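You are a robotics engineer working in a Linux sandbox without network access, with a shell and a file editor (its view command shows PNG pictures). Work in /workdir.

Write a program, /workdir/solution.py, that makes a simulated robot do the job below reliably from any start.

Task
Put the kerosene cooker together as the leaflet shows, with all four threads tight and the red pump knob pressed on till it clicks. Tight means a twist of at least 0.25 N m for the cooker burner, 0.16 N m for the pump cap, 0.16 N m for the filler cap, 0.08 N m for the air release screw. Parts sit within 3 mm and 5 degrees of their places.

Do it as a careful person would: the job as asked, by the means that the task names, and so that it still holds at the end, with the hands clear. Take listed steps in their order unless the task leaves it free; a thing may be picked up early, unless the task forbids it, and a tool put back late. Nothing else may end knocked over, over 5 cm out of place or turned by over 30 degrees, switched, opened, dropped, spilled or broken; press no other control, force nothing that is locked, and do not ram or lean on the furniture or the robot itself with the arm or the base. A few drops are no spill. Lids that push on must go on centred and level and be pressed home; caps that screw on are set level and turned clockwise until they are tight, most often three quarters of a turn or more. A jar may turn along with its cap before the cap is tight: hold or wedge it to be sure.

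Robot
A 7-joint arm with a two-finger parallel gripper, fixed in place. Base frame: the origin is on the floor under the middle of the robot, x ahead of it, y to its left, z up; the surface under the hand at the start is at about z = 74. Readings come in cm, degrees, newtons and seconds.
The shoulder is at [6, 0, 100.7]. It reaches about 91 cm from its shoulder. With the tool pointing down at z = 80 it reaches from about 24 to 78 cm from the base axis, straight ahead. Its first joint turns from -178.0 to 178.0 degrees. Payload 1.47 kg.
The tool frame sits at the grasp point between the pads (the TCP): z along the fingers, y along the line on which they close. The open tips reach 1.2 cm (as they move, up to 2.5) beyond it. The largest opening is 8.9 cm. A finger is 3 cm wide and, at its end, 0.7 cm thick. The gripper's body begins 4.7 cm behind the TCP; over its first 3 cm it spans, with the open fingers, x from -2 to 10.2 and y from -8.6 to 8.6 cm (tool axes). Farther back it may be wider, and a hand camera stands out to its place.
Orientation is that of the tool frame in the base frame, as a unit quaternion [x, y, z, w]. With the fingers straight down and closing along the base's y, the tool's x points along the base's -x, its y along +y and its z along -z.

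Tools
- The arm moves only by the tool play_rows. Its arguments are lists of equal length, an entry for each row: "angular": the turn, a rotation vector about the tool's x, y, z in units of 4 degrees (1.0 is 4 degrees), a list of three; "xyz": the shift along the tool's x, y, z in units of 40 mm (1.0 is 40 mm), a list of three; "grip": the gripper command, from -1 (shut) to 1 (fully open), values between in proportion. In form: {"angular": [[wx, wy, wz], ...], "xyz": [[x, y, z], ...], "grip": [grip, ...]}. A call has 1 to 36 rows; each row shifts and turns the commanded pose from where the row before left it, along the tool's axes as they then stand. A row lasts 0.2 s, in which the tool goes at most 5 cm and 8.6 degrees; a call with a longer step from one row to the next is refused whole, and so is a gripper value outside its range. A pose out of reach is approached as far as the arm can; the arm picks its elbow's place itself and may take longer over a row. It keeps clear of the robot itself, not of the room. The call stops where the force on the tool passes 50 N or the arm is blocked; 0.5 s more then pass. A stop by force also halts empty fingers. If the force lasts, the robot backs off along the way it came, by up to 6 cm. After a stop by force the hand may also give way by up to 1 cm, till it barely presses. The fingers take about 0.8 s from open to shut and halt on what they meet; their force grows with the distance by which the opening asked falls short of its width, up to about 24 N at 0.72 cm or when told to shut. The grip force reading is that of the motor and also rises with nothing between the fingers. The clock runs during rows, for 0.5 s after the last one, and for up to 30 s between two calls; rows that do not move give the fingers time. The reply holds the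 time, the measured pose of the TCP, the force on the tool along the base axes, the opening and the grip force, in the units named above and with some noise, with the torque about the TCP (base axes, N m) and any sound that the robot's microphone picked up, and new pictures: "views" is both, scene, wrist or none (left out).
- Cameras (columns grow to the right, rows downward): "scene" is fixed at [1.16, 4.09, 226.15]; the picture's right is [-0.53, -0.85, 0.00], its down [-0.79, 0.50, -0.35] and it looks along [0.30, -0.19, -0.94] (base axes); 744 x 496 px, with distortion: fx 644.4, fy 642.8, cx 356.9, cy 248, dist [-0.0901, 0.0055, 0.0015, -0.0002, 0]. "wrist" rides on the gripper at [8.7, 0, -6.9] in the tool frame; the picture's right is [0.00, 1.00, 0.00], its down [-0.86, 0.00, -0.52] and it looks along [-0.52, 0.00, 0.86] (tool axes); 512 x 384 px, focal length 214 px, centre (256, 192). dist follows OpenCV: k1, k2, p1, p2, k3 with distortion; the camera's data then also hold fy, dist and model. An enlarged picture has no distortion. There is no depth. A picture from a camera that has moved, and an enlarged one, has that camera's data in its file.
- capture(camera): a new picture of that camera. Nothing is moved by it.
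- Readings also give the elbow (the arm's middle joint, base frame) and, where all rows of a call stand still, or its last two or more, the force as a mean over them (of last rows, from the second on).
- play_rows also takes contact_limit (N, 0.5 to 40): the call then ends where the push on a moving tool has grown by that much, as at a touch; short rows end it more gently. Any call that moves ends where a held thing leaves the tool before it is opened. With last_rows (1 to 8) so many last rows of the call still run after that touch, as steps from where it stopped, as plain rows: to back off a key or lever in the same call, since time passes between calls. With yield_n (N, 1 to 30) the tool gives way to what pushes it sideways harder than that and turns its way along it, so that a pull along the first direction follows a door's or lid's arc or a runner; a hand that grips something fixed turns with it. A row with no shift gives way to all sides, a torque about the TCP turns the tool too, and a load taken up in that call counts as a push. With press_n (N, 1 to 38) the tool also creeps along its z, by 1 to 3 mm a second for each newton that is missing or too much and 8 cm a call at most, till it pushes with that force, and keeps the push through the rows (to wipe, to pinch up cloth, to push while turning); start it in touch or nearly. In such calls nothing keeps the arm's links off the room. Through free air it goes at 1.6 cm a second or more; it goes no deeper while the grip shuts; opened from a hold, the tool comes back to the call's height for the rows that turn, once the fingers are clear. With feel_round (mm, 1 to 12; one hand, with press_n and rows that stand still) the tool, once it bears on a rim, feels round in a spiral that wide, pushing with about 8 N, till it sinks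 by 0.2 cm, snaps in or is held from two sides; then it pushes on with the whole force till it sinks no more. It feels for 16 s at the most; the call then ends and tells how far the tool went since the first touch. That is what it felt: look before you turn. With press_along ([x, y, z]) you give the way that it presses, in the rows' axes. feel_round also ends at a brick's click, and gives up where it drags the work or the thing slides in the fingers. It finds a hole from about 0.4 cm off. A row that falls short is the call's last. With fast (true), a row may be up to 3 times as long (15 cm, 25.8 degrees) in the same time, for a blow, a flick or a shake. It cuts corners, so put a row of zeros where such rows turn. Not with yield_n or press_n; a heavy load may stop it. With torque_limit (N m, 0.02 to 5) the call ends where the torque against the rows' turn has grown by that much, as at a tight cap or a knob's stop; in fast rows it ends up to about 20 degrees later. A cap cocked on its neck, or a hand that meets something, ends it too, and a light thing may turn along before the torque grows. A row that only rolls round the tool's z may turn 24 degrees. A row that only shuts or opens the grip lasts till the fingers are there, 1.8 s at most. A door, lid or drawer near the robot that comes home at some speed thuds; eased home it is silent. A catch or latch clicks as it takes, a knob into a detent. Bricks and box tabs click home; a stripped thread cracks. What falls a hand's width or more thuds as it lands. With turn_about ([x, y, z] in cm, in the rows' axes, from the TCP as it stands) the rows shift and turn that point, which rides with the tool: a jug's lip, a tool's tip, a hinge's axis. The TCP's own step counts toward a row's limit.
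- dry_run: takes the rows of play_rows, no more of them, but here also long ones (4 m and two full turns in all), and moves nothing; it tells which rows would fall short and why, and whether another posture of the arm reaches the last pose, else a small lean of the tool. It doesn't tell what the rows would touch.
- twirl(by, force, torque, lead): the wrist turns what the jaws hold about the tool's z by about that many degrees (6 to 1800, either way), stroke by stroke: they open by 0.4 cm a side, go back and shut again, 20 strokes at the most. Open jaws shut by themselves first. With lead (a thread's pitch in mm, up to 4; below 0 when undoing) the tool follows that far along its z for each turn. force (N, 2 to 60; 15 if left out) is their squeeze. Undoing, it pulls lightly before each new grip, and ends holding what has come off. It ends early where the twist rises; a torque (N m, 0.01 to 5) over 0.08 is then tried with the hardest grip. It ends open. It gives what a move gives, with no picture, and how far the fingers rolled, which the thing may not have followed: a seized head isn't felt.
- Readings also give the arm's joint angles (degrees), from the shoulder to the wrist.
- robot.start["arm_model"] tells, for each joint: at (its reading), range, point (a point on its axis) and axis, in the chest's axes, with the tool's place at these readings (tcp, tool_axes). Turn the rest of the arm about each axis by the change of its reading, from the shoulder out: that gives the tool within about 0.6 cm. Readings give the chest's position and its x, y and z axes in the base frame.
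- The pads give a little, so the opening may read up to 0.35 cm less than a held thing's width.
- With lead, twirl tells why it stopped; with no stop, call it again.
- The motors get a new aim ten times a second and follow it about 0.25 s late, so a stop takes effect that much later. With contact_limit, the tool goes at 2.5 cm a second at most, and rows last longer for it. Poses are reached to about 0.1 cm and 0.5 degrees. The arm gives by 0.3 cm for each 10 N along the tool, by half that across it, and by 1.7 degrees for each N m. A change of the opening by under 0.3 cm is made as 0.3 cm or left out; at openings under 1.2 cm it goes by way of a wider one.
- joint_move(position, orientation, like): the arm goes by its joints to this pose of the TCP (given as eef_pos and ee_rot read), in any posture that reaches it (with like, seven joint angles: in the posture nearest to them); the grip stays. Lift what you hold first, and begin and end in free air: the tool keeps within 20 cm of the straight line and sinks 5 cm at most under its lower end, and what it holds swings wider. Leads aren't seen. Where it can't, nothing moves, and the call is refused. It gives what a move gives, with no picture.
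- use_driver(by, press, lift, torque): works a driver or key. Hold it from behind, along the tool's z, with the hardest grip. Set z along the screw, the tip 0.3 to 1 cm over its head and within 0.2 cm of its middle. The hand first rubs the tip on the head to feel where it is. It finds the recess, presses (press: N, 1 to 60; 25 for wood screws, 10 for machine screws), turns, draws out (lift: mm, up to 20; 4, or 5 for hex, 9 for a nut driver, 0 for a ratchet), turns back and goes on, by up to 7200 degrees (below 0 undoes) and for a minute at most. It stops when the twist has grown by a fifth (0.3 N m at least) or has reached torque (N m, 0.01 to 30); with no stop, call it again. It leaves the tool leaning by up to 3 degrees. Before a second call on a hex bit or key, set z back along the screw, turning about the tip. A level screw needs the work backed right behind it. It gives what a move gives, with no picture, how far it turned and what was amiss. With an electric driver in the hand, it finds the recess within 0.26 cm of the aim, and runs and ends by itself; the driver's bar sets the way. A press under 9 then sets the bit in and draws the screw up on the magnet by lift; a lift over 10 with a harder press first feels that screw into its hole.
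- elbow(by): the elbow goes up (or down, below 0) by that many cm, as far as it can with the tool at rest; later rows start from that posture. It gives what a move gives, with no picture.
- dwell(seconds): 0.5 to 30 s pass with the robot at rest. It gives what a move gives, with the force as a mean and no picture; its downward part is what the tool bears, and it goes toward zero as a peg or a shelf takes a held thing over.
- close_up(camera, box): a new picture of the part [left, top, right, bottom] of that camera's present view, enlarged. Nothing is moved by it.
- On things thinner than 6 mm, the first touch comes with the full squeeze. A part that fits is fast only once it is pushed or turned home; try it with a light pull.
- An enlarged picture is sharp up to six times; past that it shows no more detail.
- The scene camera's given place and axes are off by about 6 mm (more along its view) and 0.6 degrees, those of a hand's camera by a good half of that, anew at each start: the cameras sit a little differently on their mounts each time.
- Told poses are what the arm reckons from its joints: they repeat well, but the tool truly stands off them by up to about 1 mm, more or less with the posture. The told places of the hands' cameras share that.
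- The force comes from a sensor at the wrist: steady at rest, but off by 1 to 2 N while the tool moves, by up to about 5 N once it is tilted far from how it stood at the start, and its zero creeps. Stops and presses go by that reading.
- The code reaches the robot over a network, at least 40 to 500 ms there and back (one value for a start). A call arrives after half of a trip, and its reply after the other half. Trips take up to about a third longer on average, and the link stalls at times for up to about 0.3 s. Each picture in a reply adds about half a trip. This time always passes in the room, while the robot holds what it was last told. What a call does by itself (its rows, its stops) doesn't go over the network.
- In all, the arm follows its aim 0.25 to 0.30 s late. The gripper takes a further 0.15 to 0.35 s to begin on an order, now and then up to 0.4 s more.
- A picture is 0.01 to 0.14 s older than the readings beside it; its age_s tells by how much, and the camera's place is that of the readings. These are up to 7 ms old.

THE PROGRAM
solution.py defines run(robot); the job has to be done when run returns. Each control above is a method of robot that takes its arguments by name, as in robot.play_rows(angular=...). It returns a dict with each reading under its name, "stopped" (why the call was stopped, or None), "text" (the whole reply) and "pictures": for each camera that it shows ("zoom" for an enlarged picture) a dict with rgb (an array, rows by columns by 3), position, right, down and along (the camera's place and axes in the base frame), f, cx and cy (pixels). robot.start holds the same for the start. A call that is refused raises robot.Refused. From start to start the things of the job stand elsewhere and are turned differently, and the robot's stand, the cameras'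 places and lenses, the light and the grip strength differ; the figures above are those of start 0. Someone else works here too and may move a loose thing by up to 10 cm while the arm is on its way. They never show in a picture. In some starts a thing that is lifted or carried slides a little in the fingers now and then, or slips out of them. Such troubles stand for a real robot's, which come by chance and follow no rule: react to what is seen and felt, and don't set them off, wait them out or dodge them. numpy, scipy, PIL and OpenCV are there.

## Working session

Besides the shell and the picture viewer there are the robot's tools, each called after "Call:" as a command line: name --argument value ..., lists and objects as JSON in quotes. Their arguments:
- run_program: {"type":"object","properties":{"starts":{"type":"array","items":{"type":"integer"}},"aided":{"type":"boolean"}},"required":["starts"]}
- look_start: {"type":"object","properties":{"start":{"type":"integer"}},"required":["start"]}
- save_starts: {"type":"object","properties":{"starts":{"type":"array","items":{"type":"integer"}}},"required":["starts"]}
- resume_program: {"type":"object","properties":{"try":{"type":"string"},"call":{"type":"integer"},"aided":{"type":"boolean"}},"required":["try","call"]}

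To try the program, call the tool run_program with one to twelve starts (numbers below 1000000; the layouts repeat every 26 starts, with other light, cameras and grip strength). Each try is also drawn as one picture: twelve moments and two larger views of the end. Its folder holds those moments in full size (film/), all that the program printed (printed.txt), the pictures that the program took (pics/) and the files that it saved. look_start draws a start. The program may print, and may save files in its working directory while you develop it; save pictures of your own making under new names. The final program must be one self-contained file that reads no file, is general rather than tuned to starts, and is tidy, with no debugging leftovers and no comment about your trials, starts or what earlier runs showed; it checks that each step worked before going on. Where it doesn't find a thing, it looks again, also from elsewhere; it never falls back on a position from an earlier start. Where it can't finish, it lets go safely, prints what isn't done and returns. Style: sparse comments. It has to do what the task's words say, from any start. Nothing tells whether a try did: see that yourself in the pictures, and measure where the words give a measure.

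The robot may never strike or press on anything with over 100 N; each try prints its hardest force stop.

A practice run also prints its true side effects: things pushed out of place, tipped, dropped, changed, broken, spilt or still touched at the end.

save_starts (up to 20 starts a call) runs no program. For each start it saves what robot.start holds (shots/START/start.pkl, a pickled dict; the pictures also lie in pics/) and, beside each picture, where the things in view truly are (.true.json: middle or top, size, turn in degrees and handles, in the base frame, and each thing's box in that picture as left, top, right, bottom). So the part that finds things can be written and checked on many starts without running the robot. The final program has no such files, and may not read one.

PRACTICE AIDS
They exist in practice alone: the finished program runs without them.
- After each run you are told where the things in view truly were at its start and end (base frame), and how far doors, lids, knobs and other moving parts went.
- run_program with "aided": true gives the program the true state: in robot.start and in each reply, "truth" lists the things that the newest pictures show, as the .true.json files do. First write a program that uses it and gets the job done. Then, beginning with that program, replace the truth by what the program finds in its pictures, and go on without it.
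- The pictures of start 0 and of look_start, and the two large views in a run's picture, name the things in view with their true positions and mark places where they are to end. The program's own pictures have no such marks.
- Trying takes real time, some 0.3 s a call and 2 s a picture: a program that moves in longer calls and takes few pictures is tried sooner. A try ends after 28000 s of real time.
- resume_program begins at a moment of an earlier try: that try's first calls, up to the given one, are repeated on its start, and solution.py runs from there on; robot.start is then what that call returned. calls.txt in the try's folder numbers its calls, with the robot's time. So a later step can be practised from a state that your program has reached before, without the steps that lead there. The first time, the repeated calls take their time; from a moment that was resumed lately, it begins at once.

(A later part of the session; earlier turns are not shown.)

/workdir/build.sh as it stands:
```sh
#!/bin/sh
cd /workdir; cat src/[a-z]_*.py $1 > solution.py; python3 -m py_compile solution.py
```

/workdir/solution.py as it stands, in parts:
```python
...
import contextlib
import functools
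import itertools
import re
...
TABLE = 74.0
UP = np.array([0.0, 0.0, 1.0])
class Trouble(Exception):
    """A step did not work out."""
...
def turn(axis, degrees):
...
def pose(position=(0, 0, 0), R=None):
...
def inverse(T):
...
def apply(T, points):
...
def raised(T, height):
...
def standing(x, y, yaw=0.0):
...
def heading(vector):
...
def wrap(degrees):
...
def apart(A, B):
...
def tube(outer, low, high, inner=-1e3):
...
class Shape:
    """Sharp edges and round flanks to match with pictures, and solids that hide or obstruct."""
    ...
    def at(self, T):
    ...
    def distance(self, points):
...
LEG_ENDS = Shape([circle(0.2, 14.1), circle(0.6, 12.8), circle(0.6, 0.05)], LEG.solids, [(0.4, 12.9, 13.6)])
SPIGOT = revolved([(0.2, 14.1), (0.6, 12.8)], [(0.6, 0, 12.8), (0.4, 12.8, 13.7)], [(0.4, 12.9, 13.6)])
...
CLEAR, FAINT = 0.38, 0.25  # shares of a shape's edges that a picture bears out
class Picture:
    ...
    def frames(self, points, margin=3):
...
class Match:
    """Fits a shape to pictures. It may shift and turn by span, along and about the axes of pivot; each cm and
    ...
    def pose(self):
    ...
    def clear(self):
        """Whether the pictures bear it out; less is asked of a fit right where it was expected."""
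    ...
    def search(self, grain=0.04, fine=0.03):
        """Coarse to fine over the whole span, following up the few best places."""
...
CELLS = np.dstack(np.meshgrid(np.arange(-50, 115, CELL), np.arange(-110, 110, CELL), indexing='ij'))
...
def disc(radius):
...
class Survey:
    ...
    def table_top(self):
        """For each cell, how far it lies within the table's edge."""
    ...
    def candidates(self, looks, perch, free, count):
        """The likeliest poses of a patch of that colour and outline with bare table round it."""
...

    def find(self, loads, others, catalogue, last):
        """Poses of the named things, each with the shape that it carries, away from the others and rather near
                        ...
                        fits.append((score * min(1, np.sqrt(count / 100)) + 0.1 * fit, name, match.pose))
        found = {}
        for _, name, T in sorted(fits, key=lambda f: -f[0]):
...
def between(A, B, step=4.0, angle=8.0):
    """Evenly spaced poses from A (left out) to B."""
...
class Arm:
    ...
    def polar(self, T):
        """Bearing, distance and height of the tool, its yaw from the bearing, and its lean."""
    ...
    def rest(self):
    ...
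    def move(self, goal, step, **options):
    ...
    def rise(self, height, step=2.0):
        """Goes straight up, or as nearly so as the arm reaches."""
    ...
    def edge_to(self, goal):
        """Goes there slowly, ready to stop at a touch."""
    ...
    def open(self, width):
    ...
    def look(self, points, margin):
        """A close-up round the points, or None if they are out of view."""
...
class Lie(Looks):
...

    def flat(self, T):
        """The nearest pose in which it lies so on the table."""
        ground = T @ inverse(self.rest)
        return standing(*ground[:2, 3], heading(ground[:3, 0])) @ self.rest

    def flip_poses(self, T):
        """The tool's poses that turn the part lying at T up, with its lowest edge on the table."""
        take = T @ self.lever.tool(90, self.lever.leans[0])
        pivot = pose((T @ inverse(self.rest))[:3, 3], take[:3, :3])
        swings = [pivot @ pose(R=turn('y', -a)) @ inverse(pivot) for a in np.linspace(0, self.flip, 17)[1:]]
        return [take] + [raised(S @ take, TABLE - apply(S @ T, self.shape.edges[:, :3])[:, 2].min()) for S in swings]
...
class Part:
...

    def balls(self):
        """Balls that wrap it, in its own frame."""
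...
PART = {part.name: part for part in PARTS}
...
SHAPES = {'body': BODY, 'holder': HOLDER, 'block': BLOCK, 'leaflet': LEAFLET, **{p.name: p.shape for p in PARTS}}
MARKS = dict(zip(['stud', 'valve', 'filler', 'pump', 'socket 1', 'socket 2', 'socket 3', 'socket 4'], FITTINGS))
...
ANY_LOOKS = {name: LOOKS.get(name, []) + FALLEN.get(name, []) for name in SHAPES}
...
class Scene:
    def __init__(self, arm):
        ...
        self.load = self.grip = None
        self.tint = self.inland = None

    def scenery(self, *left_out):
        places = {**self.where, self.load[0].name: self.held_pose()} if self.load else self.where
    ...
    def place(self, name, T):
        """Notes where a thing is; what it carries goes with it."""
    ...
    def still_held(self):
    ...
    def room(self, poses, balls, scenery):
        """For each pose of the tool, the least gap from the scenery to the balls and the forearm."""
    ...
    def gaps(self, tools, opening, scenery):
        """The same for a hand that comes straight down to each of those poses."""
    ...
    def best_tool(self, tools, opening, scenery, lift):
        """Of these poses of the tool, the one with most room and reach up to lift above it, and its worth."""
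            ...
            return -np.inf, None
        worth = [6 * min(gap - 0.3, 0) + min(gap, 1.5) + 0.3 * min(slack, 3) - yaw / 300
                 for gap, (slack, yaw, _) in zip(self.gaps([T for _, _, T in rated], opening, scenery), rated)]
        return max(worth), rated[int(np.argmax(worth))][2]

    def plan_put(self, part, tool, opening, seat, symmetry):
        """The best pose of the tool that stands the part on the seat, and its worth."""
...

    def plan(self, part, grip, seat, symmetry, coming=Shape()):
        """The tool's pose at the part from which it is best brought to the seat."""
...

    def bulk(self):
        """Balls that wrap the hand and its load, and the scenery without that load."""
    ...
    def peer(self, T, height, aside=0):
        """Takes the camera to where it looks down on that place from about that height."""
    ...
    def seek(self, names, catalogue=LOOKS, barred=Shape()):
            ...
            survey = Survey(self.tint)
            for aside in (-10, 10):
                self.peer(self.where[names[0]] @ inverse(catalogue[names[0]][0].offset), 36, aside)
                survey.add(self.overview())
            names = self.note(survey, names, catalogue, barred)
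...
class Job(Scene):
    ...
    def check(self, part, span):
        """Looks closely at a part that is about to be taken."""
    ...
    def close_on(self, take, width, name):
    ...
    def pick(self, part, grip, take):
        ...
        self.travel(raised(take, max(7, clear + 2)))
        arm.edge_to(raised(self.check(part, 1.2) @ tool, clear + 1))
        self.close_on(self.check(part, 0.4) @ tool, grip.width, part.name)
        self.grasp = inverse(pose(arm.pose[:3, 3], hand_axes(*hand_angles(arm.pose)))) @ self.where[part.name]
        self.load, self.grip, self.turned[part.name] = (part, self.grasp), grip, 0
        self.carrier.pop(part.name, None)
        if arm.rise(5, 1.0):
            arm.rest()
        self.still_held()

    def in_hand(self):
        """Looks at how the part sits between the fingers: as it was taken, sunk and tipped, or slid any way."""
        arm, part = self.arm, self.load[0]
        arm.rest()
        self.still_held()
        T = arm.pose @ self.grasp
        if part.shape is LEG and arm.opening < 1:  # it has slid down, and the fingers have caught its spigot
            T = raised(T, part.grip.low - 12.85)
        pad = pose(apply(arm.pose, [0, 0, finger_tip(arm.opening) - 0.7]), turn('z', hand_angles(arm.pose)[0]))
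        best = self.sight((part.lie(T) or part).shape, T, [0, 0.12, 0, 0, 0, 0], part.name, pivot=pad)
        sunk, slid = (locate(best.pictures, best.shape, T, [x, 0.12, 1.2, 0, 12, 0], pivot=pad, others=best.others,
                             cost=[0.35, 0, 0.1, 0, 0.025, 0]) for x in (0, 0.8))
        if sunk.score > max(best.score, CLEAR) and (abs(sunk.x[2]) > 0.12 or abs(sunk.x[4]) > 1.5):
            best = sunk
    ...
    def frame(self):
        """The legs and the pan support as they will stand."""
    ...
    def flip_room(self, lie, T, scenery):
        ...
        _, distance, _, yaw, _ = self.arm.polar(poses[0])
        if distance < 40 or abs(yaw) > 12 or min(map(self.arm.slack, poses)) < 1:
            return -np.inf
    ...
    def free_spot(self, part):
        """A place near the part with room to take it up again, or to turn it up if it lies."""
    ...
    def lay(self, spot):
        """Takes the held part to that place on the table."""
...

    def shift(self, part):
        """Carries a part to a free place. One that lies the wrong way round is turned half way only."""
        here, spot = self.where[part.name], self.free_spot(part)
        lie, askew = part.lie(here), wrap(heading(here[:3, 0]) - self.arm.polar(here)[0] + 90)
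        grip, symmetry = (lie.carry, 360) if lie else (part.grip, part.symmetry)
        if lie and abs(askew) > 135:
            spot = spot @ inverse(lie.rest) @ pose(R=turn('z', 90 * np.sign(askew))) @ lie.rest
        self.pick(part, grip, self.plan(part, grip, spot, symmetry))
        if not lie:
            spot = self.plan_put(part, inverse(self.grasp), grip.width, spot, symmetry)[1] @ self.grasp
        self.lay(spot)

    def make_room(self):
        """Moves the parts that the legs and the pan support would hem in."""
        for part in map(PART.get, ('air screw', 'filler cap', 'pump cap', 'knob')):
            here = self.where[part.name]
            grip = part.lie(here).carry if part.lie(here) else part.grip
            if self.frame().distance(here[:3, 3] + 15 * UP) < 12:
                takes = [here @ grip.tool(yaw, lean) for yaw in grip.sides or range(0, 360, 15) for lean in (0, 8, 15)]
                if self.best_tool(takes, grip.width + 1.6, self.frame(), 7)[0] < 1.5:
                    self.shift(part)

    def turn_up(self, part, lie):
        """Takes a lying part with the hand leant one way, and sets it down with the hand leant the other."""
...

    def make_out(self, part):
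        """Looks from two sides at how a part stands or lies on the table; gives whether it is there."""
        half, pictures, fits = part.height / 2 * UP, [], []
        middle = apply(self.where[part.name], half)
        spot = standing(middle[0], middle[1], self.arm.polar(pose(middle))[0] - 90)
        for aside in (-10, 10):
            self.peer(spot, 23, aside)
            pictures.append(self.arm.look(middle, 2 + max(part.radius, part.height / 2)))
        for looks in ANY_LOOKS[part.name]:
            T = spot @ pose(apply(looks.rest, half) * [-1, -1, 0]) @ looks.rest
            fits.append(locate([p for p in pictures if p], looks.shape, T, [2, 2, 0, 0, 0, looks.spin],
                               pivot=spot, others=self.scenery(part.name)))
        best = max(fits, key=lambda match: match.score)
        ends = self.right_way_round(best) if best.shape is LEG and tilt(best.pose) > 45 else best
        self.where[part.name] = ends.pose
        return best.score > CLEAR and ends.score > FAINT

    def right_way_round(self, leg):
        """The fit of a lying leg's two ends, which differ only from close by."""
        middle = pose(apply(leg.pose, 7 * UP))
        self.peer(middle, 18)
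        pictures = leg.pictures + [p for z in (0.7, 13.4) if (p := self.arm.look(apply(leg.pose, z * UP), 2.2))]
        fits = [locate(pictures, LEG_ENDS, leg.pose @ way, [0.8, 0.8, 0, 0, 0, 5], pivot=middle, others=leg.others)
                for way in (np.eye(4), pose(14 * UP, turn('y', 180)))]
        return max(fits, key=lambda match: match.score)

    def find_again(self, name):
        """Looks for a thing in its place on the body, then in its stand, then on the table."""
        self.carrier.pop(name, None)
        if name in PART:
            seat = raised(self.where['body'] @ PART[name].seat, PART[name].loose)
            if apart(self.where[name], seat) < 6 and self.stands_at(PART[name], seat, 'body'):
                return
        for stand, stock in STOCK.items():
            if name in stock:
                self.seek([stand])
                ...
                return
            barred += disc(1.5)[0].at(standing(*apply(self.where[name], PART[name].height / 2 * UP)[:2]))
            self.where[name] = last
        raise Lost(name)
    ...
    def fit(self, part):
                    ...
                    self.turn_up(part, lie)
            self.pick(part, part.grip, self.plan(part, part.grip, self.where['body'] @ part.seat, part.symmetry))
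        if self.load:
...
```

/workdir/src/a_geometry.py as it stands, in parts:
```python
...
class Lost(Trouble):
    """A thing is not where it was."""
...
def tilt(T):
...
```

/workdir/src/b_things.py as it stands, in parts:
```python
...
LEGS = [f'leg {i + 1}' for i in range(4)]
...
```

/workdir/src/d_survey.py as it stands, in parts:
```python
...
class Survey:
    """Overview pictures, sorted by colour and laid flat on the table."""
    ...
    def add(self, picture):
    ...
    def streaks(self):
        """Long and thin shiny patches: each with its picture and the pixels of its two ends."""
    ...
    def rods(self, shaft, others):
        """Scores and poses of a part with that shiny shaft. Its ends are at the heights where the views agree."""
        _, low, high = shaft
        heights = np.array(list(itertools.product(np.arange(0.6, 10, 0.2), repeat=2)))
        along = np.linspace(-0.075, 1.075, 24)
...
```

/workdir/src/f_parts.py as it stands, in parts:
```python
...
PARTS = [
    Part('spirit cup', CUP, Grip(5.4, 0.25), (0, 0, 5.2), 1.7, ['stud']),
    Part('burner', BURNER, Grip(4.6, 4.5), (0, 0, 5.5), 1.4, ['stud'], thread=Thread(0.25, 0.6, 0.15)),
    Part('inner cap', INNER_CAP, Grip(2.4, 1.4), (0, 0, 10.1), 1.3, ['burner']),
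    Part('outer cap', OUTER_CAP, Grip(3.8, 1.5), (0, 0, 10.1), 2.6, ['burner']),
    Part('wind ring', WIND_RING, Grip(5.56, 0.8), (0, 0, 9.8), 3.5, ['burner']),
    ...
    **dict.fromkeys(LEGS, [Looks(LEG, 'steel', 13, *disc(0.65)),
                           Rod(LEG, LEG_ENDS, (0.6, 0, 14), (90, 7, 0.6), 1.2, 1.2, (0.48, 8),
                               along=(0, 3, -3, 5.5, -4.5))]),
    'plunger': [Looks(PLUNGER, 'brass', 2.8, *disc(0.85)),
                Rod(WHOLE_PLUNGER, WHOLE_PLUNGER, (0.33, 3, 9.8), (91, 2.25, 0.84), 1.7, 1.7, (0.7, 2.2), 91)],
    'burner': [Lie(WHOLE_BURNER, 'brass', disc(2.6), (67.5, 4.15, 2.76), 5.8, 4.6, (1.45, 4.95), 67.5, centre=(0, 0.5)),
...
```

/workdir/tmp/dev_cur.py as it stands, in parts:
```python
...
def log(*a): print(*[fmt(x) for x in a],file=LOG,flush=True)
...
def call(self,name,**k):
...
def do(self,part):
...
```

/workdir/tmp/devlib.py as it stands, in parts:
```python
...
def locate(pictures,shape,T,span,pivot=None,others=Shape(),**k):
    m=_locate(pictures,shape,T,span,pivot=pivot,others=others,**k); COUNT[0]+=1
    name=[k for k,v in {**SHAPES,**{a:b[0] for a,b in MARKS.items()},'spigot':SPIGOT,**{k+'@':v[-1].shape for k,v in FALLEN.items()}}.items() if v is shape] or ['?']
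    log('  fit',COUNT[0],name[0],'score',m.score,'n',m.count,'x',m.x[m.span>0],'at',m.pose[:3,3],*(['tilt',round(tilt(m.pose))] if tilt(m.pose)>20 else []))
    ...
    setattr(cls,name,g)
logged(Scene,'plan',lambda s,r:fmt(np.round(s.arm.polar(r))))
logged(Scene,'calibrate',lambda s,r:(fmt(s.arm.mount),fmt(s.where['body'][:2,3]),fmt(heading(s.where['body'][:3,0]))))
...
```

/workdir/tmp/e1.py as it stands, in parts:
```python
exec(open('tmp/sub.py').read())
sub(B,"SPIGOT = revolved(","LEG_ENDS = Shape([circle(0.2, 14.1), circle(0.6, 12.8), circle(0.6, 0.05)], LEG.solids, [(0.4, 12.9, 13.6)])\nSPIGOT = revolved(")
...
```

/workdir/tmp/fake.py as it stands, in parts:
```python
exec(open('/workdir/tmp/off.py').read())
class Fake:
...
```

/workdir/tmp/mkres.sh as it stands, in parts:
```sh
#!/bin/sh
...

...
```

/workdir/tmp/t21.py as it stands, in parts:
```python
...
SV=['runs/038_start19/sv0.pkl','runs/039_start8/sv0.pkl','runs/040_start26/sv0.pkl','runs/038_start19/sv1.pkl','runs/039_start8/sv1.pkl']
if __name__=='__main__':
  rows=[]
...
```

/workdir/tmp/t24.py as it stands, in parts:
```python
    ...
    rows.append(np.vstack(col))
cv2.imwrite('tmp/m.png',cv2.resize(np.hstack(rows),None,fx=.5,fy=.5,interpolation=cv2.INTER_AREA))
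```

```bash
cd /workdir && python3 - <<'EOT'
exec(open('tmp/sub.py').read())
cut(D,'    def find(self, loads','        found = {}','''    def patches(self, looks, load, others, free, count):
        """Scores and poses of the candidates whose edges fit."""
        for fit, T in self.candidates(looks, free, count):
            near = sorted([p for p, _ in self.views if p.frames(T[:3, 3])], key=lambda p: apart(p.camera, T))
            match = Match(near[:3], looks.shape + load, T @ looks.offset, looks.span, T, others).search(0.14, 0.04)
            if match.score > 0.27 and match.count > 0.25 * len(looks.shape.edges):
                yield match.score * min(1, np.sqrt(match.count / 100)) + 0.1 * fit, match.pose

    def find(self, loads, others, catalogue, last):
        """Poses of the named things, each with the shape that it carries, away from the others and rather near
        their last places: the best fits first, and no two at one place."""
        def likely(name, points):
            return np.maximum(1 - np.linalg.norm(points - last[name][:2, 3], axis=-1) / 40, 0.5) if name in last else 1

        coarse = np.dstack([CELLS[::2, ::2], np.full(CELLS[::2, ::2].shape[:2], TABLE + 0.5)])
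        free = cv2.resize(np.float32(others.distance(coarse) > 0.6), CELLS.shape[1::-1])
        fits, inland, count = [], self.table_top(), 4 + max(2, len(loads))
        for name, load in loads.items():
            for looks in catalogue[name]:
                if looks.shaft:
                    seen = [(score * likely(name, T[:2, 3]), T) for score, T in self.rods(looks.shaft, others)]
                else:
                    seen = self.patches(looks, load, others, likely(name, CELLS) * free * (inland > looks.inland), count)
                fits += [(score, name, T) for score, T in seen]
''')
sub(D,'        _, low, high = shaft\n','        low, high = shaft\n')
sub(F,'(0.6, 0, 14)','(0, 14)'); sub(F,'(0.33, 3, 9.8)','(3, 9.8)')
cut(F,'    def flat(self, T):','    def flip_poses','''    def flat(self, T):
        """The nearest pose in which it lies so on the table."""
        ground = T @ inverse(self.rest)
        return standing(*ground[:2, 3], heading(ground[:3, 0])) @ self.rest

    def is_flat(self, T):
        points = self.shape.edges[:, :3]
        return np.abs(apply(T, points) - apply(self.flat(T), points))[:, 2].max() < 0.4

''')
sub(GEO,'import functools\n','')
# ---- scene
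sub(G,'''        self.tint = self.inland = None
''','''        self.tint = self.inland = None
        self.failed = []
''')
sub(G,'''        worth = [6 * min(gap - 0.3, 0) + min(gap, 1.5) + 0.3 * min(slack, 3) - yaw / 300
                 for gap, (slack, yaw, _) in zip(self.gaps([T for _, _, T in rated], opening, scenery), rated)]
''','''        worth = [6 * min(gap - 0.3, 0) + min(gap, 1.5) + 0.3 * min(slack, 3) - yaw / 300
                 - 3 * sum(apart(T, F) < 1 and abs(T[:3, 1] @ F[:3, 1]) > 0.9 for F in self.failed)
                 for gap, (slack, yaw, T) in zip(self.gaps([T for _, _, T in rated], opening, scenery), rated)]
''')
cut(G,'    def plan(self, part','    def bulk','''    def plan(self, part, grips, seat, symmetry):
        """The grip, and the tool's pose at the part, with which it is best brought to the seat."""
        here, best = self.where[part.name], (-np.inf, None, None)
        for grip in grips:
            step = 360 if grip.sides and grip.point[0] == 0 else part.symmetry
            repeats = [here @ pose(R=turn('z', a)) for a in range(0, 360, step)]
            for lean in grip.leans:
                for side in grip.sides or (0,):
                    tool = grip.tool(side, lean)
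                    worth, take = self.best_tool([R @ tool for R in repeats], grip.width + 1.6,
                                                 self.scenery(part.name), max(7, part.entry + 2))
                    worth += self.plan_put(part, tool, grip.width, seat, symmetry)[0]
                    worth -= abs(lean) / 12 + abs(grip.point[1]) / 5
                    if worth > best[0]:
                        best = worth, grip, take
                if best[0] > 3.6:
                    return best[1:]
        if best[1] is None:
            raise Trouble(f'the {part.name} is out of reach')
        return best[1:]

''')
sub(G,'''            for aside in (-10, 10):
                self.peer(self.where[names[0]] @ inverse(catalogue[names[0]][0].offset), 36, aside)
''','''            for height, aside in ((36, -10), (36, 10), (26, 0))[:3 if catalogue[names[0]][-1].shaft else 2]:
                self.peer(self.where[names[0]] @ inverse(catalogue[names[0]][0].offset), height, aside)
''')
# ---- job
sub(H,'''        arm.edge_to(raised(self.check(part, 1.2) @ tool, clear + 1))
        self.close_on(self.check(part, 0.4) @ tool, grip.width, part.name)
''','''        take = self.check(part, 1.2) @ tool
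        self.failed.append(take)
        arm.edge_to(raised(take, clear + 1))
        self.close_on(self.check(part, 0.4) @ tool, grip.width, part.name)
        self.failed.clear()
''')
sub(H,'''        self.carrier.pop(part.name, None)
        if arm.rise(5, 1.0):
            arm.rest()
        self.still_held()
''','''        self.carrier.pop(part.name, None)
        if isinstance(part.lie(T), Rod):
            self.draw_out()
        if arm.rise(5, 1.0):
            arm.rest()
        self.still_held()

    def draw_out(self):
        """Slides the held part out from under what overhangs it."""
        here, (balls, scenery) = self.arm.pose, self.bulk()

        def worth(goal):
            way = between(here, goal, 1) + [raised(goal, h) for h in range(1, 10)]
            return np.minimum(self.room(way, balls, scenery) + 0.3, 0).sum() - apart(goal, here) / 20

        goals = [pose(turn('z', a) @ [far, 0, 0.2]) @ here for far in (0, 2, 4, 7) for a in range(0, 360, 30)]
        self.arm.move(max(goals, key=worth), 0.5, contact_limit=10)
''')
sub(H,'''        if distance < 40 or abs(yaw) > 12 or min(map(self.arm.slack, poses)) < 1:''','''        if distance < 40 or abs(yaw) > 12 or min(map(self.arm.slack, poses)) < 1 or not lie.is_flat(T):''')
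cut(H,'    def shift(self, part):','    def turn_up','''    def shift(self, part):
        """Carries a part to a free place. One that lies the wrong way round is turned half way only."""
        here, spot = self.where[part.name], self.free_spot(part)
        lie, askew = part.lie(here), wrap(heading(here[:3, 0]) - self.arm.polar(here)[0] + 90)
        symmetry = 360 if lie and lie.spin else part.symmetry
        if symmetry == 360 and abs(askew) > 135:
            spot = spot @ inverse(lie.rest) @ pose(R=turn('z', 90 * np.sign(askew))) @ lie.rest
        self.pick(part, *self.plan(part, part.carries(here), spot, symmetry))
        _, put = self.plan_put(part, inverse(self.grasp), self.grip.width, spot, symmetry)
        self.lay(spot if put is None else put @ self.grasp)
        self.where[part.name] = spot

    def make_room(self):
        """Moves the parts that the legs and the pan support would hem in."""
        for part in map(PART.get, ('air screw', 'filler cap', 'pump cap', 'knob')):
            here = self.where[part.name]
            grip = part.carries(here)[0]
            if self.frame().distance(here[:3, 3] + 15 * UP) < 12:
                takes = [here @ grip.tool(yaw, lean) for yaw in grip.sides or range(0, 360, 15) for lean in (0, 8, 15)]
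                if self.best_tool(takes, grip.width + 1.6, self.frame(), 7)[0] < 1.5:
                    self.shift(part)

''')
sub(F,'''    def balls(self):''','''    def carries(self, T):
        """The grips that carry it as it stands or lies in that pose."""
        return self.lie(T).carries if self.lie(T) else [self.grip]

    def balls(self):''')
cut(H,'    def make_out(self, part):','    def find_again','''    def make_out(self, part):
        """Looks from two sides at how a part stands or lies; gives whether it is there."""
        half, pictures, fits = part.height / 2 * UP, [], []
        lie, middle = part.lie(self.where[part.name]), apply(self.where[part.name], half)
        spot = standing(middle[0], middle[1], self.arm.polar(pose(middle))[0] - 90)
        for aside in (-10, 10):
            self.peer(spot, 23, aside)
            pictures += filter(None, [self.arm.look(middle, 2 + max(part.radius, part.height / 2))])
        if isinstance(lie, Rod):
            return self.make_out_rod(part, lie, pictures)
        for looks in ANY_LOOKS[part.name]:
            if not looks.shaft:
                T = spot @ pose(apply(looks.rest, half) * [-1, -1, 0]) @ looks.rest
                fits.append(locate(pictures, looks.shape, T, [2, 2, 0, 0, 0, looks.spin], pivot=spot,
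                                   others=self.scenery(part.name)))
        best = max(fits, key=lambda match: match.score)
        self.where[part.name] = best.pose
        return best.score > CLEAR

    def make_out_rod(self, part, rod, pictures):
        """Fits a long part either way round, and lets close-ups of its ends decide."""
        others, middle = self.scenery(part.name), pose(np.mean(rod.shaft) * UP)
        pivot = self.where[part.name] @ middle
        fits = [locate(pictures, rod.shape, pivot @ pose(R=turn('y', way)) @ inverse(middle), [0.4, 0.6, 2.5, 3, 2, 0],
                       pivot=pivot, others=others, cost=[0, 0, 0.01, 0, 0, 0]) for way in (0, 180)]
        whole = max(fits, key=lambda match: match.score)
        self.peer(pivot, 18)
        pictures += filter(None, [self.arm.look(apply(whole.pose, z * UP), 2.2) for z in (1, part.height - 0.7)])
        fits = [locate(pictures, rod.ends, fit.pose, [0.15, 0.15, 1.2, 0, 0, 0], pivot=fit.pose, others=others)
                for fit in fits]
        ends = max(fits, key=lambda match: match.score)
        self.where[part.name] = rod.flat(ends.pose) if rod.is_flat(ends.pose) else ends.pose
        return min(whole.score, ends.score) > FAINT

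''')
sub(H,"            barred += disc(1.5)[0].at(standing(*apply(self.where[name], PART[name].height / 2 * UP)[:2]))\n",
"""            middle = apply(self.where[name], PART[name].height / 2 * UP)
            barred += Shape(solids=[tube(2, -1, 12)]).at(standing(middle[0], middle[1]))
""")
sub(H,"self.pick(part, part.grip, self.plan(part, part.grip, self.where['body'] @ part.seat, part.symmetry))","self.pick(part, *self.plan(part, [part.grip], self.where['body'] @ part.seat, part.symmetry))")
sub(L,"logged(Scene,'plan',lambda s,r:fmt(np.round(s.arm.polar(r))))","logged(Scene,'plan',lambda s,r:(r[0].point,fmt(np.round(s.arm.polar(r[1])))))")
sub(L,"{**SHAPES,**{a:b[0] for a,b in MARKS.items()},'spigot':SPIGOT,","{**SHAPES,**{a:b[0] for a,b in MARKS.items()},'spigot':SPIGOT,'ends':LEG_ENDS,")
EOT
./build.sh tmp/devlib.py; python3 -c "import solution" ; rm -f log.txt; cat tmp/L; tail -30 runs/034_start8/log.txt | cut -c1-150 | head -5;  ls runs/034_start8/ | head -40; sed -n '/^def body/,$p' runs/039_start8/solution.py 2>/dev/null | head -40
```

```text
#!/bin/sh
grep -v "^    \. .* dwell\|^    \. .* rows [0-9]*  \[\|joint_move" $1/log.txt | cut -c1-${2:-230}
    . 300 622.5s dwell   [29.82, -15.69, 78.96] F [-0.57, 0.42, 0.25] M [-0.04, -0.08, 0.01] o 4.79 0.1  
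    . 301 625.0s rows 8 {'contact_limit': 6} [29.89, -15.76, 76.7] F [-0.7, 0.4, 0.3] M [-0.05, -0.1, 0.01] o 4.79 0.0  
    . 302 626.7s rows 1  [29.91, -15.74, 76.72] F [-0.59, 0.4, 0.32] M [-0.03, -0.09, 0.0] o 3.13 27.6  
    . 303 628.6s rows 5  [29.89, -15.74, 81.7] F [-0.6, 0.4, 0.0] M [-0.05, -0.09, 0.01] o 3.13 28.1  
    . 304 631.3s rows 8  [50.37, -16.79, 91.8] F [-0.7, 0.7, 0.4] M [-0.09, -0.11, 0.0] o 4.23 0.1  ['heard: thud']
calls.txt
drop_burner.png
drop_fillercap.png
drop_innercap.png
drop_knob.png
drop_leg1.png
drop_leg2.png
drop_leg3.png
drop_leg4.png
drop_outercap.png
drop_plunger.png
drop_pumpcap.png
drop_spiritcup.png
drop_windring.png
f001.pkl
f001_0_leg1.jpg
f002.pkl
f002_0_leg1.jpg
f003.pkl
f003_0_leg1.jpg
f004.pkl
f004_0_leg1.jpg
f005.pkl
f005_0_leg1.jpg
f006.pkl
f006_0_leg1.jpg
f007.pkl
f007_0_leg1.jpg
f008.pkl
f008_0_leg1.jpg
f009.pkl
f009_0_spiritcup.jpg
f010.pkl
f010_0_spiritcup.jpg
f011.pkl
f011_0_burner.jpg
f012.pkl
f012_0_burner.jpg
f013.pkl
f013_0_innercap.jpg
def body(job):
    arm=job.arm
    for k,(x,y) in enumerate([(56,14),(47,-26)]):
        T=standing(x,y); P=[]
        for h,aside in ((36,-12),(36,12),(24,0)):
            job.peer(T,h,aside); p=job.overview()
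            P.append((cv2.imencode('.jpg',p.rgb,[cv2.IMWRITE_JPEG_QUALITY,98])[1],p.f,p.centre,p.told,p.camera,p.hand.solids))
        tr=arm.robot.capture(camera='wrist')['truth']
        pickle.dump((P,job.tint,dict(job.where),tr),open(f'sv{k}.pkl','wb'))
def run(robot):
    job=restore(robot,'/workdir/runs/034_start8/s0326.pkl')
    try: body(job)
    except Exception: log(traceback.format_exc()); print(traceback.format_exc()[-300:])
    job.withdraw()
```

```bash
cd /workdir && sed -n '/^def run/,$p' runs/034_start8/solution.py | tail -50 | head -60 | cut -c1-220
```

```text
def prep(self):
    try: _prep(self)
    except Exception: log(traceback.format_exc()); raise
    save(self,'prepared')
logged(Job,'free_spot',lambda s,r:fmt(np.round(r[:2,3],1)))
logged(Job,'tighten',lambda s,r:{k:round(v) for k,v in s.turned.items() if v})
Job.prepare=prep
_rec=Job.recover
def rec(self,trouble): log('!! TROUBLE' if trouble else '== END',trouble); save(self,'trouble'); _rec(self,trouble)
Job.recover=rec
_run=run
def run(robot):
    try: _run(robot)
    except Exception: log(traceback.format_exc()); print(traceback.format_exc()[-300:])
    log('cpu',time.process_time())

TN={'spirit cup':'spirit cup','burner':'cooker burner','inner cap':'inner burner cap','outer cap':'outer burner cap','wind ring':'wind ring','pan support':'pan support','filler cap':'filler cap','plunger':'pump plunger',
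def drop(job,name,rng):
    arm=job.arm; part=PART[name]; real=dict(job.where)
    job.pick(part,part.grip,job.plan(part,part.grip,job.where['body']@part.seat,part.symmetry))
    if PARTS.index(part)>9:
        for n in LEGS+['pan support']: job.where['x'+n]=job.where['body']@PART[n].seat; SHAPES['x'+n]=SHAPES[n]
    _,put=job.plan_put(part,inverse(job.load[1]),arm.opening,job.where['body']@part.seat,part.symmetry)
    way=job.route(raised(put,part.entry+5))
    for n in LEGS+['pan support']: job.where.pop('x'+n,None)
    k=int(rng.integers(1,max(2,min(len(way)-1,22)))); P=way[:k+4]
    path=[arm.pose]+P; steps=[inverse(A)@B for A,B in zip(path,path[1:])]
    g=float(np.clip(2*(part.grip.width+1.0)/WIDEST-1,-1,1))
    arm.call('play_rows',xyz=[(s[:3,3]/4).tolist() for s in steps],angular=[(Rotation.from_matrix(s[:3,:3]).as_rotvec(degrees=True)/4).tolist() for s in steps],grip=[-1]*(k-1)+[g]*(len(P)-k+1))
    at=P[min(k+1,len(P)-1)]@job.load[1]
    arm.grip=g; job.where[name]=standing(*at[:2,3]); job.load=None
    arm.rise(12); arm.call('dwell',seconds=2); job.peer(job.where[name],36); arm.rest()
    r=arm.robot.capture(camera='wrist'); cv2.imwrite(f'drop_{name.replace(" ","")}.png',r['pictures']['wrist']['rgb'][:,:,::-1])
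    ts=[t for t in r['truth'] if t['name']==TN[name]]
    if name in LEGS: ts=[t for t in ts if all(np.hypot(*(np.array(t['centre'][:2])-job.where[l][:2,3]))>0.8 for l in LEGS if l!=name)]
    if not ts:
        r=arm.robot.capture(camera='scene'); ts=[t for t in r['truth'] if t['name']==TN[name]]
        if name in LEGS: ts=[t for t in ts if all(np.hypot(*(np.array(t['centre'][:2])-job.where[l][:2,3]))>0.8 for l in LEGS if l!=name)]
    if not ts: log('DROP',name,'k',k,len(way),'h',at[2,3]-74,'UNSEEN'); job.where[name]=standing(-40,-100); return
    t=min(ts,key=lambda t:np.hypot(*(np.array(t['centre'][:2])-at[:2,3]))); c=np.array(t['centre'])
    sc=job.scenery(name); 
    log('DROP',name,'k',k,len(way),'h',round(at[2,3]-74,1),'edge',round(job.from_edge(at)),'went',round(np.hypot(*(c[:2]-at[:2,3])),1),'tilt',t['tilt'],'foot',round(t['foot_top_z'][0]-74,1),'cz',round(c[2]-74,1),'gap',ro
    job.where[name]=standing(*c[:2])
    save(job,'dropped '+name)
def run(robot):
    job=Job(Arm(robot)); job.prepare(); rng=np.random.default_rng(int(abs(job.where['body'][0,3])*1000))
    for name in ['leg 1','leg 2','leg 3','leg 4','spirit cup','burner','inner cap','outer cap','wind ring','filler cap','plunger','pump cap','knob']:
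        try: drop(job,name,rng)
        except Exception as e:
            log('DROP',name,'skipped',str(e)[:60]); job.load=None; job.arm.open(8); job.arm.rise(10)
```

```bash
cd /workdir && cat > tmp/stress.py <<'EOT'

TN={'spirit cup':'spirit cup','burner':'cooker burner','inner cap':'inner burner cap','outer cap':'outer burner cap','wind ring':'wind ring','pan support':'pan support','filler cap':'filler cap','plunger':'pump plunger','pump cap':'pump cap','knob':'pump knob','air screw':'air release screw',**{l:'cooker leg' for l in LEGS}}
NEEDS={'inner cap':['burner'],'outer cap':['burner'],'wind ring':['burner'],'pan support':LEGS,'pump cap':['plunger'],'knob':['plunger']}
TODROP=set(); RNG=[None]; OUT={}
def truth_of(job,name,near):
    for cam in ('wrist','scene'):
        r=job.arm.robot.capture(camera=cam)
        if cam=='wrist': cv2.imwrite(f'drop_{name.replace(" ","")}.png',r['pictures']['wrist']['rgb'][:,:,::-1])
        ts=[t for t in r['truth'] if t['name']==TN[name]]
        if name in LEGS: ts=[t for t in ts if all(np.hypot(*(np.array(t['centre'][:2])-job.where[l][:2,3]))>0.8 or t['tilt']>20 for l in LEGS if l!=name)]
        if ts: return min(ts,key=lambda t:np.hypot(*(np.array(t['centre'][:2])-near)))
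_put_on=Job.put_on
def put_on(job,part):
    if part.name not in TODROP: return _put_on(job,part)
    TODROP.discard(part.name); arm=job.arm; rng=RNG[0]
    _,put=job.plan_put(part,inverse(job.load[1]),arm.opening,job.where['body']@part.seat,part.symmetry)
    way=job.route(job.viewpoint(put))
    k=int(rng.integers(1,max(2,min(len(way)-1,30)))); P=way[:k+3]
    path=[arm.pose]+P; steps=[inverse(A)@B for A,B in zip(path,path[1:])]
    g=float(np.clip(2*(part.grip.width+1.0)/WIDEST-1,-1,1))
    arm.call('play_rows',xyz=[(s[:3,3]/4).tolist() for s in steps],angular=[(Rotation.from_matrix(s[:3,:3]).as_rotvec(degrees=True)/4).tolist() for s in steps],grip=[-1]*(k-1)+[g]*(len(P)-k+1))
    at=job.held_pose(); arm.grip=g; job.where[part.name]=at; job.load=None
    arm.rise(np.clip(TABLE+34-arm.pose[2,3],1,14)); arm.call('dwell',seconds=2); arm.open(0)
    t=truth_of(job,part.name,at[:2,3])
    if t:
        c=np.array(t['centre'])
        OUT[part.name]=f"tilt {t['tilt']} cz {c[2]-74:.1f} gap {job.scenery(part.name).distance(c):.1f} went {np.hypot(*(c[:2]-at[:2,3])):.0f}"
        log('DROP',part.name,OUT[part.name],'at',c,'inbody',np.round(apply(inverse(job.where['body']),c)[:2]))
    else: OUT[part.name]='unseen'; log('DROP',part.name,'unseen')
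    raise Lost(part.name)
Job.put_on=put_on
def stress(job,parts):
    failed=[]
    for part in parts:
        if set(NEEDS.get(part.name,[]))&set(failed): failed.append(part.name); continue
        t0=job.arm.state['clock']
        try: job.do(part); res='ok'
        except Exception as e:
            res='FAILED '+str(e)[:50]; failed.append(part.name)
            try: job.withdraw()
            except Exception: log(traceback.format_exc())
            if job.load: job.arm.open(8); job.load=None
            if job.where[part.name][2,3]>TABLE+6: job.where[part.name]=standing(-40,-100)
        log('RESULT',part.name,OUT.get(part.name,'-'),'=>',res,round(job.arm.state['clock']-t0),'s')
def print(*a): pass
def run(robot):
    job=Job(Arm(robot)); job.prepare(); RNG[0]=np.random.default_rng(int(abs(job.where['body'][0,3])*1000))
    TODROP.update(n for n in PART if RNG[0].random()<{'pan support':.3,'air screw':.5}.get(n,.5 if n in LEGS else .8))
    stress(job,PARTS); job.withdraw()
EOT
cat tmp/devlib.py tmp/stress.py > tmp/dev_cur.py; ./build.sh tmp/dev_cur.py; python3 -c "import solution"; rm -f log.txt; tmp/mkres.sh runs/033_start129/s0284.pkl "    job.recover(Lost('leg 1')); job.do(PART['leg 1'])"
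```

```text
(no output)
```

Call:
resume_program --try "033_start129" --call 284

```text
start 129: the program ran to its end; ended at 893 s after 209 calls; force stops 0; side effects: none; picture: runs/041_start129/film.png
truly, at the start (base frame, cm): kerosene cooker body middle [31.5, 38.3, 80.1], turned 42.0 degrees; spirit cup middle [-2.7, 60.2, 74.7], turned 173.0 degrees; inner burner cap middle [8.4, 60.7, 75.2], turned 120.0 degrees; outer burner cap middle [20.7, 77.0, 75.6], turned -103.0 degrees; wind ring middle [33.2, 64.4, 75.3], turned -19.0 degrees; cooker leg middle [7.8, 70.7, 81.6], turned -45.0 degrees; cooker leg middle [11.5, 67.0, 81.6], turned -45.0 degrees; cooker leg middle [15.3, 63.1, 81.6], turned -45.0 degrees; cooker leg middle [19.1, 59.4, 81.6], turned -45.0 degrees; pan support middle [67.3, 17.8, 75.0], turned 14.0 degrees; pump plunger middle [43.6, 17.4, 79.5], turned -45.0 degrees; cooker burner middle [16.7, 49.7, 76.9], turned -116.0 degrees; pump cap middle [48.1, 11.0, 74.7], turned 134.0 degrees; pump knob middle [48.2, 33.6, 75.0], turned -152.0 degrees; filler cap middle [57.7, -0.8, 74.8], turned 10.0 degrees; air release screw middle [37.6, 22.0, 74.7], turned 71.0 degrees
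truly, at the end (base frame, cm): kerosene cooker body middle [31.5, 38.3, 80.1], turned 42.0 degrees; spirit cup middle [26.5, 33.8, 79.9], turned 125.0 degrees; outer burner cap middle [26.5, 33.8, 85.7], turned -121.0 degrees; wind ring middle [26.4, 33.8, 85.1], turned -21.0 degrees; cooker leg middle [7.8, 70.7, 81.6], turned -45.0 degrees; cooker leg middle [11.5, 67.0, 81.6], turned -45.0 degrees; cooker leg middle [15.3, 63.1, 81.6], turned -45.0 degrees; cooker leg middle [29.5, 46.5, 75.3], turned -130.0 degrees; pan support middle [67.3, 17.8, 75.0], turned 14.0 degrees; pump plunger middle [43.6, 17.4, 79.5], turned -45.0 degrees; cooker burner middle [26.4, 33.8, 82.4], turned 180.0 degrees; pump cap middle [48.1, 11.0, 74.7], turned 134.0 degrees; pump knob middle [48.2, 33.6, 75.0], turned -152.0 degrees; filler cap middle [57.7, -0.8, 74.8], turned 10.0 degrees; air release screw middle [37.6, 22.0, 74.7], turned 71.0 degrees
.name)
    ~~~~~~~~~~~~~~~^^^^^^^^^^^^^^
  File "solution.py", line 1706, in find_again
    self.seek([name], ANY_LOOKS, barred)
    ~~~~~~~~~^^^^^^^^^^^^^^^^^^^^^^^^^^^
  File "solution.py", line 1235, in seek
    raise Trouble(f'not found: {", ".join(names)}')
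<run_path>.Trouble: not found: leg 1
```

```bash
cd /workdir; tmp/L runs/041_start129 160 | grep -v "^    \." | head -30; ls runs/041_start129 | grep -v "^f0" | head -30; cat tmp/fake.py | head -20; cat > tmp/t25.py <<'EOT'
exec(open('/workdir/tmp/off.py').read())
def loadn(f):
    pics,tint,names,w,c,w2=pickle.load(open(f,'rb')); s=Survey(tint)
    for b,fo,ce,told,cam,h in pics: s.add(mkpic(cv2.imdecode(b,1),fo,ce,told,Shape(solids=h),cam))
    return s,names,w
if __name__=='__main__':
    s,names,w=loadn(sys.argv[1]); cols=[]
    for p,m in s.views[:3]:
        v=p.rgb[:,:,::-1]//2; v[m['steel']>0]=(120,60,0); v[m['shiny']>110]=(255,255,255); cols.append(np.vstack([p.rgb[60:900,:,::-1],v[60:900]]))
    cv2.imwrite('tmp/m.png',cv2.resize(np.hstack(cols),None,fx=.45,fy=.45,interpolation=cv2.INTER_AREA))
    others=sum((SHAPES[n].at(T) for n,T in w.items() if n not in names),Shape())
    for p,e in s.streaks(): print([q for q,_ in s.views].index(p),np.round(e).tolist())
    for looks in ANY_LOOKS[names[0]]:
        if looks.shaft: print([(round(sc,2),round(tilt(T)),np.round(apply(T,np.mean(looks.shaft)*UP),1).tolist()) for sc,T in s.rods(looks.shaft,others)])
EOT
python3 tmp/t25.py $(ls runs/041_start129/n*.pkl | sed -n 2p)
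```

```text
!! TROUBLE the leg 1 is not where it was
## saved trouble 284
-- note 301 missing [] {'holder': [13.5, 65.0, 135, 0]} 16cpu
  fit 1 leg 1 score 0.08 n 93 x [0.18, 0.7] at [19.32, 60.08, 74.6]
-- note 330 missing [] {'leg 1': [24.2, 51.2, 48, 87]} 6cpu
  fit 2 leg 1 score 0.51 n 71 x [0.65, -0.22, -0.02, -1.88, 2.53] at [24.48, 51.45, 74.74] tilt 85
  fit 3 leg 1 score 0.33 n 112 x [0.47, -1.0, 0.03, -1.09, 0.95] at [35.11, 42.26, 75.14] tilt 94
  fit 4 ends score 0.21 n 49 x [-0.16, 0.16, -0.06] at [24.33, 51.37, 74.89] tilt 85
  fit 5 ends score 0.25 n 129 x [-0.01, -0.18, -0.12] at [35.22, 42.18, 74.97] tilt 94
-- note 367 missing ['leg 1'] {} 7cpu
-- note 408 missing ['leg 1'] {} 6cpu
-- note 449 missing ['leg 1'] {} 5cpu
-- note 490 missing ['leg 1'] {} 5cpu
Traceback (most recent call last):
  File "solution.py", line 1868, in run
    try: body(job)
         ~~~~^^^^^
  File "solution.py", line 1865, in body
    job.recover(Lost('leg 1')); job.do(PART['leg 1'])
    ~~~~~~~~~~~^^^^^^^^^^^^^^^
  File "solution.py", line 1856, in rec
    def rec(self,trouble): log('!! TROUBLE' if trouble else '== END',trouble); save(self,'trouble'); _rec(self,trouble)
                                                                                                     ~~~~^^^^^^^^^^^^^^
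  File "solution.py", line 1722, in recover
    self.find_again(trouble.name)
    ~~~~~~~~~~~~~~~^^^^^^^^^^^^^^
  File "solution.py", line 1706, in find_again
    self.seek([name], ANY_LOOKS, barred)
    ~~~~~~~~~^^^^^^^^^^^^^^^^^^^^^^^^^^^
  File "solution.py", line 1235, in seek
calls.txt
film
film.png
log.txt
n0301_1.pkl
n0330_1.pkl
n0367_1.pkl
n0408_1.pkl
n0449_1.pkl
n0490_1.pkl
pics
printed.txt
s0284.pkl
s0490.pkl
solution.py
exec(open('/workdir/tmp/off.py').read())
class Fake:
    Refused=KeyError
def fake(path):
    a,j,n=pickle.load(open(path,'rb')); arm=Arm.__new__(Arm); arm.__dict__.update(a); arm.robot=Fake()
    arm.state=pickle.load(open('/workdir/shots/0/start.pkl','rb'))
    job=Job(arm); job.__dict__.update(j); job.load=job.load and (PART[job.load[0]],job.load[1]); return job
def survey_of(f):
    pics,tint,names,w,c,after=pickle.load(open(f,'rb')); S=Survey()
    for b,fo,ce,told,cam,h in pics: S.add(mkpic(cv2.imdecode(b,1),fo,ce,told,Shape(solids=h),cam))
    return S,names,w,c,after
0 [[313.0, 317.0], [545.0, 352.0]]
1 [[626.0, 304.0], [825.0, 417.0]]
2 [[830.0, 596.0], [737.0, 715.0]]
2 [[448.0, 307.0], [746.0, 428.0]]
[(np.float64(0.87), 88, [29.5, 46.6, 75.6]), (np.float64(0.87), 89, [29.5, 46.6, 75.7]), (np.float64(0.74), 82, [29.1, 46.6, 76.4])]
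```

View /workdir/tmp/m.png

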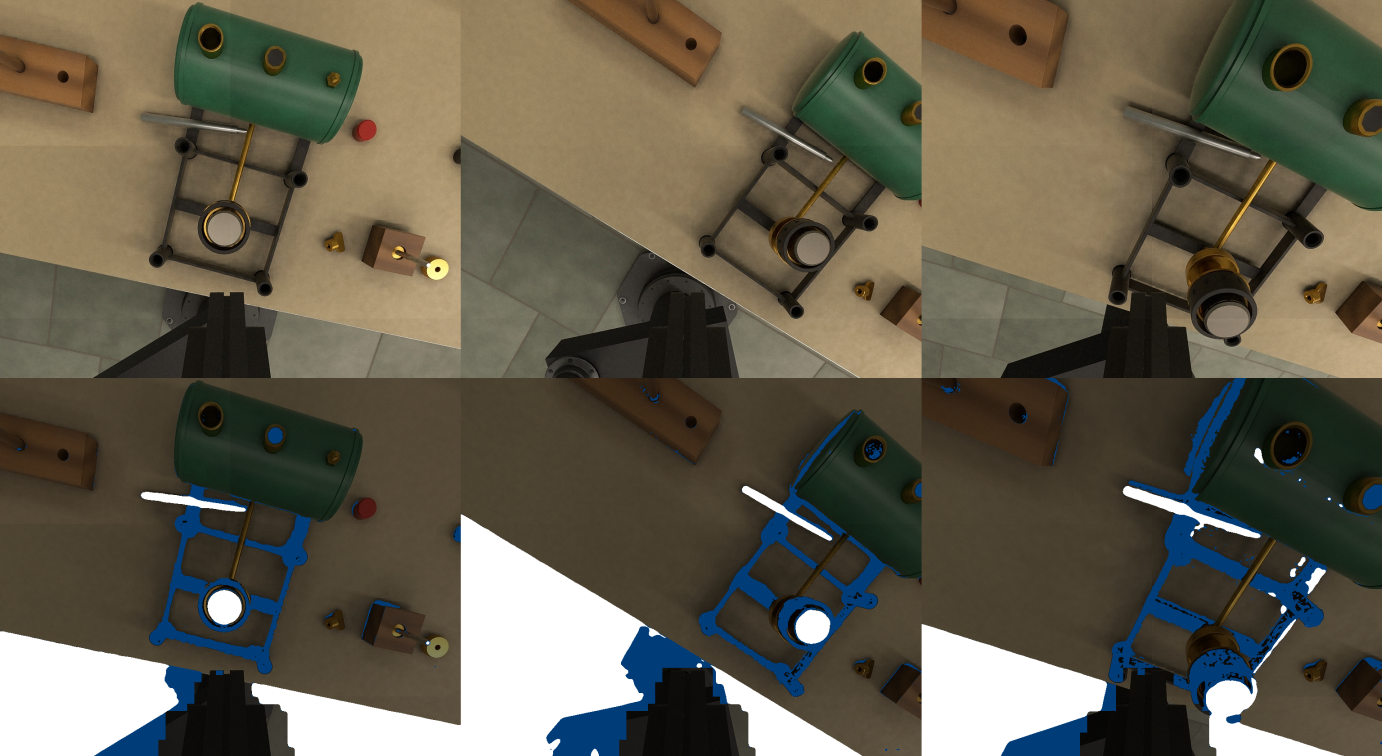

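```bash
cd /workdir && python3 tmp/mont.py tmp/m.png 4 400 runs/041_start129/f002_*.jpg runs/041_start129/f003_*.jpg runs/041_start129/f005_*.jpg
```

```text
(no output)
```

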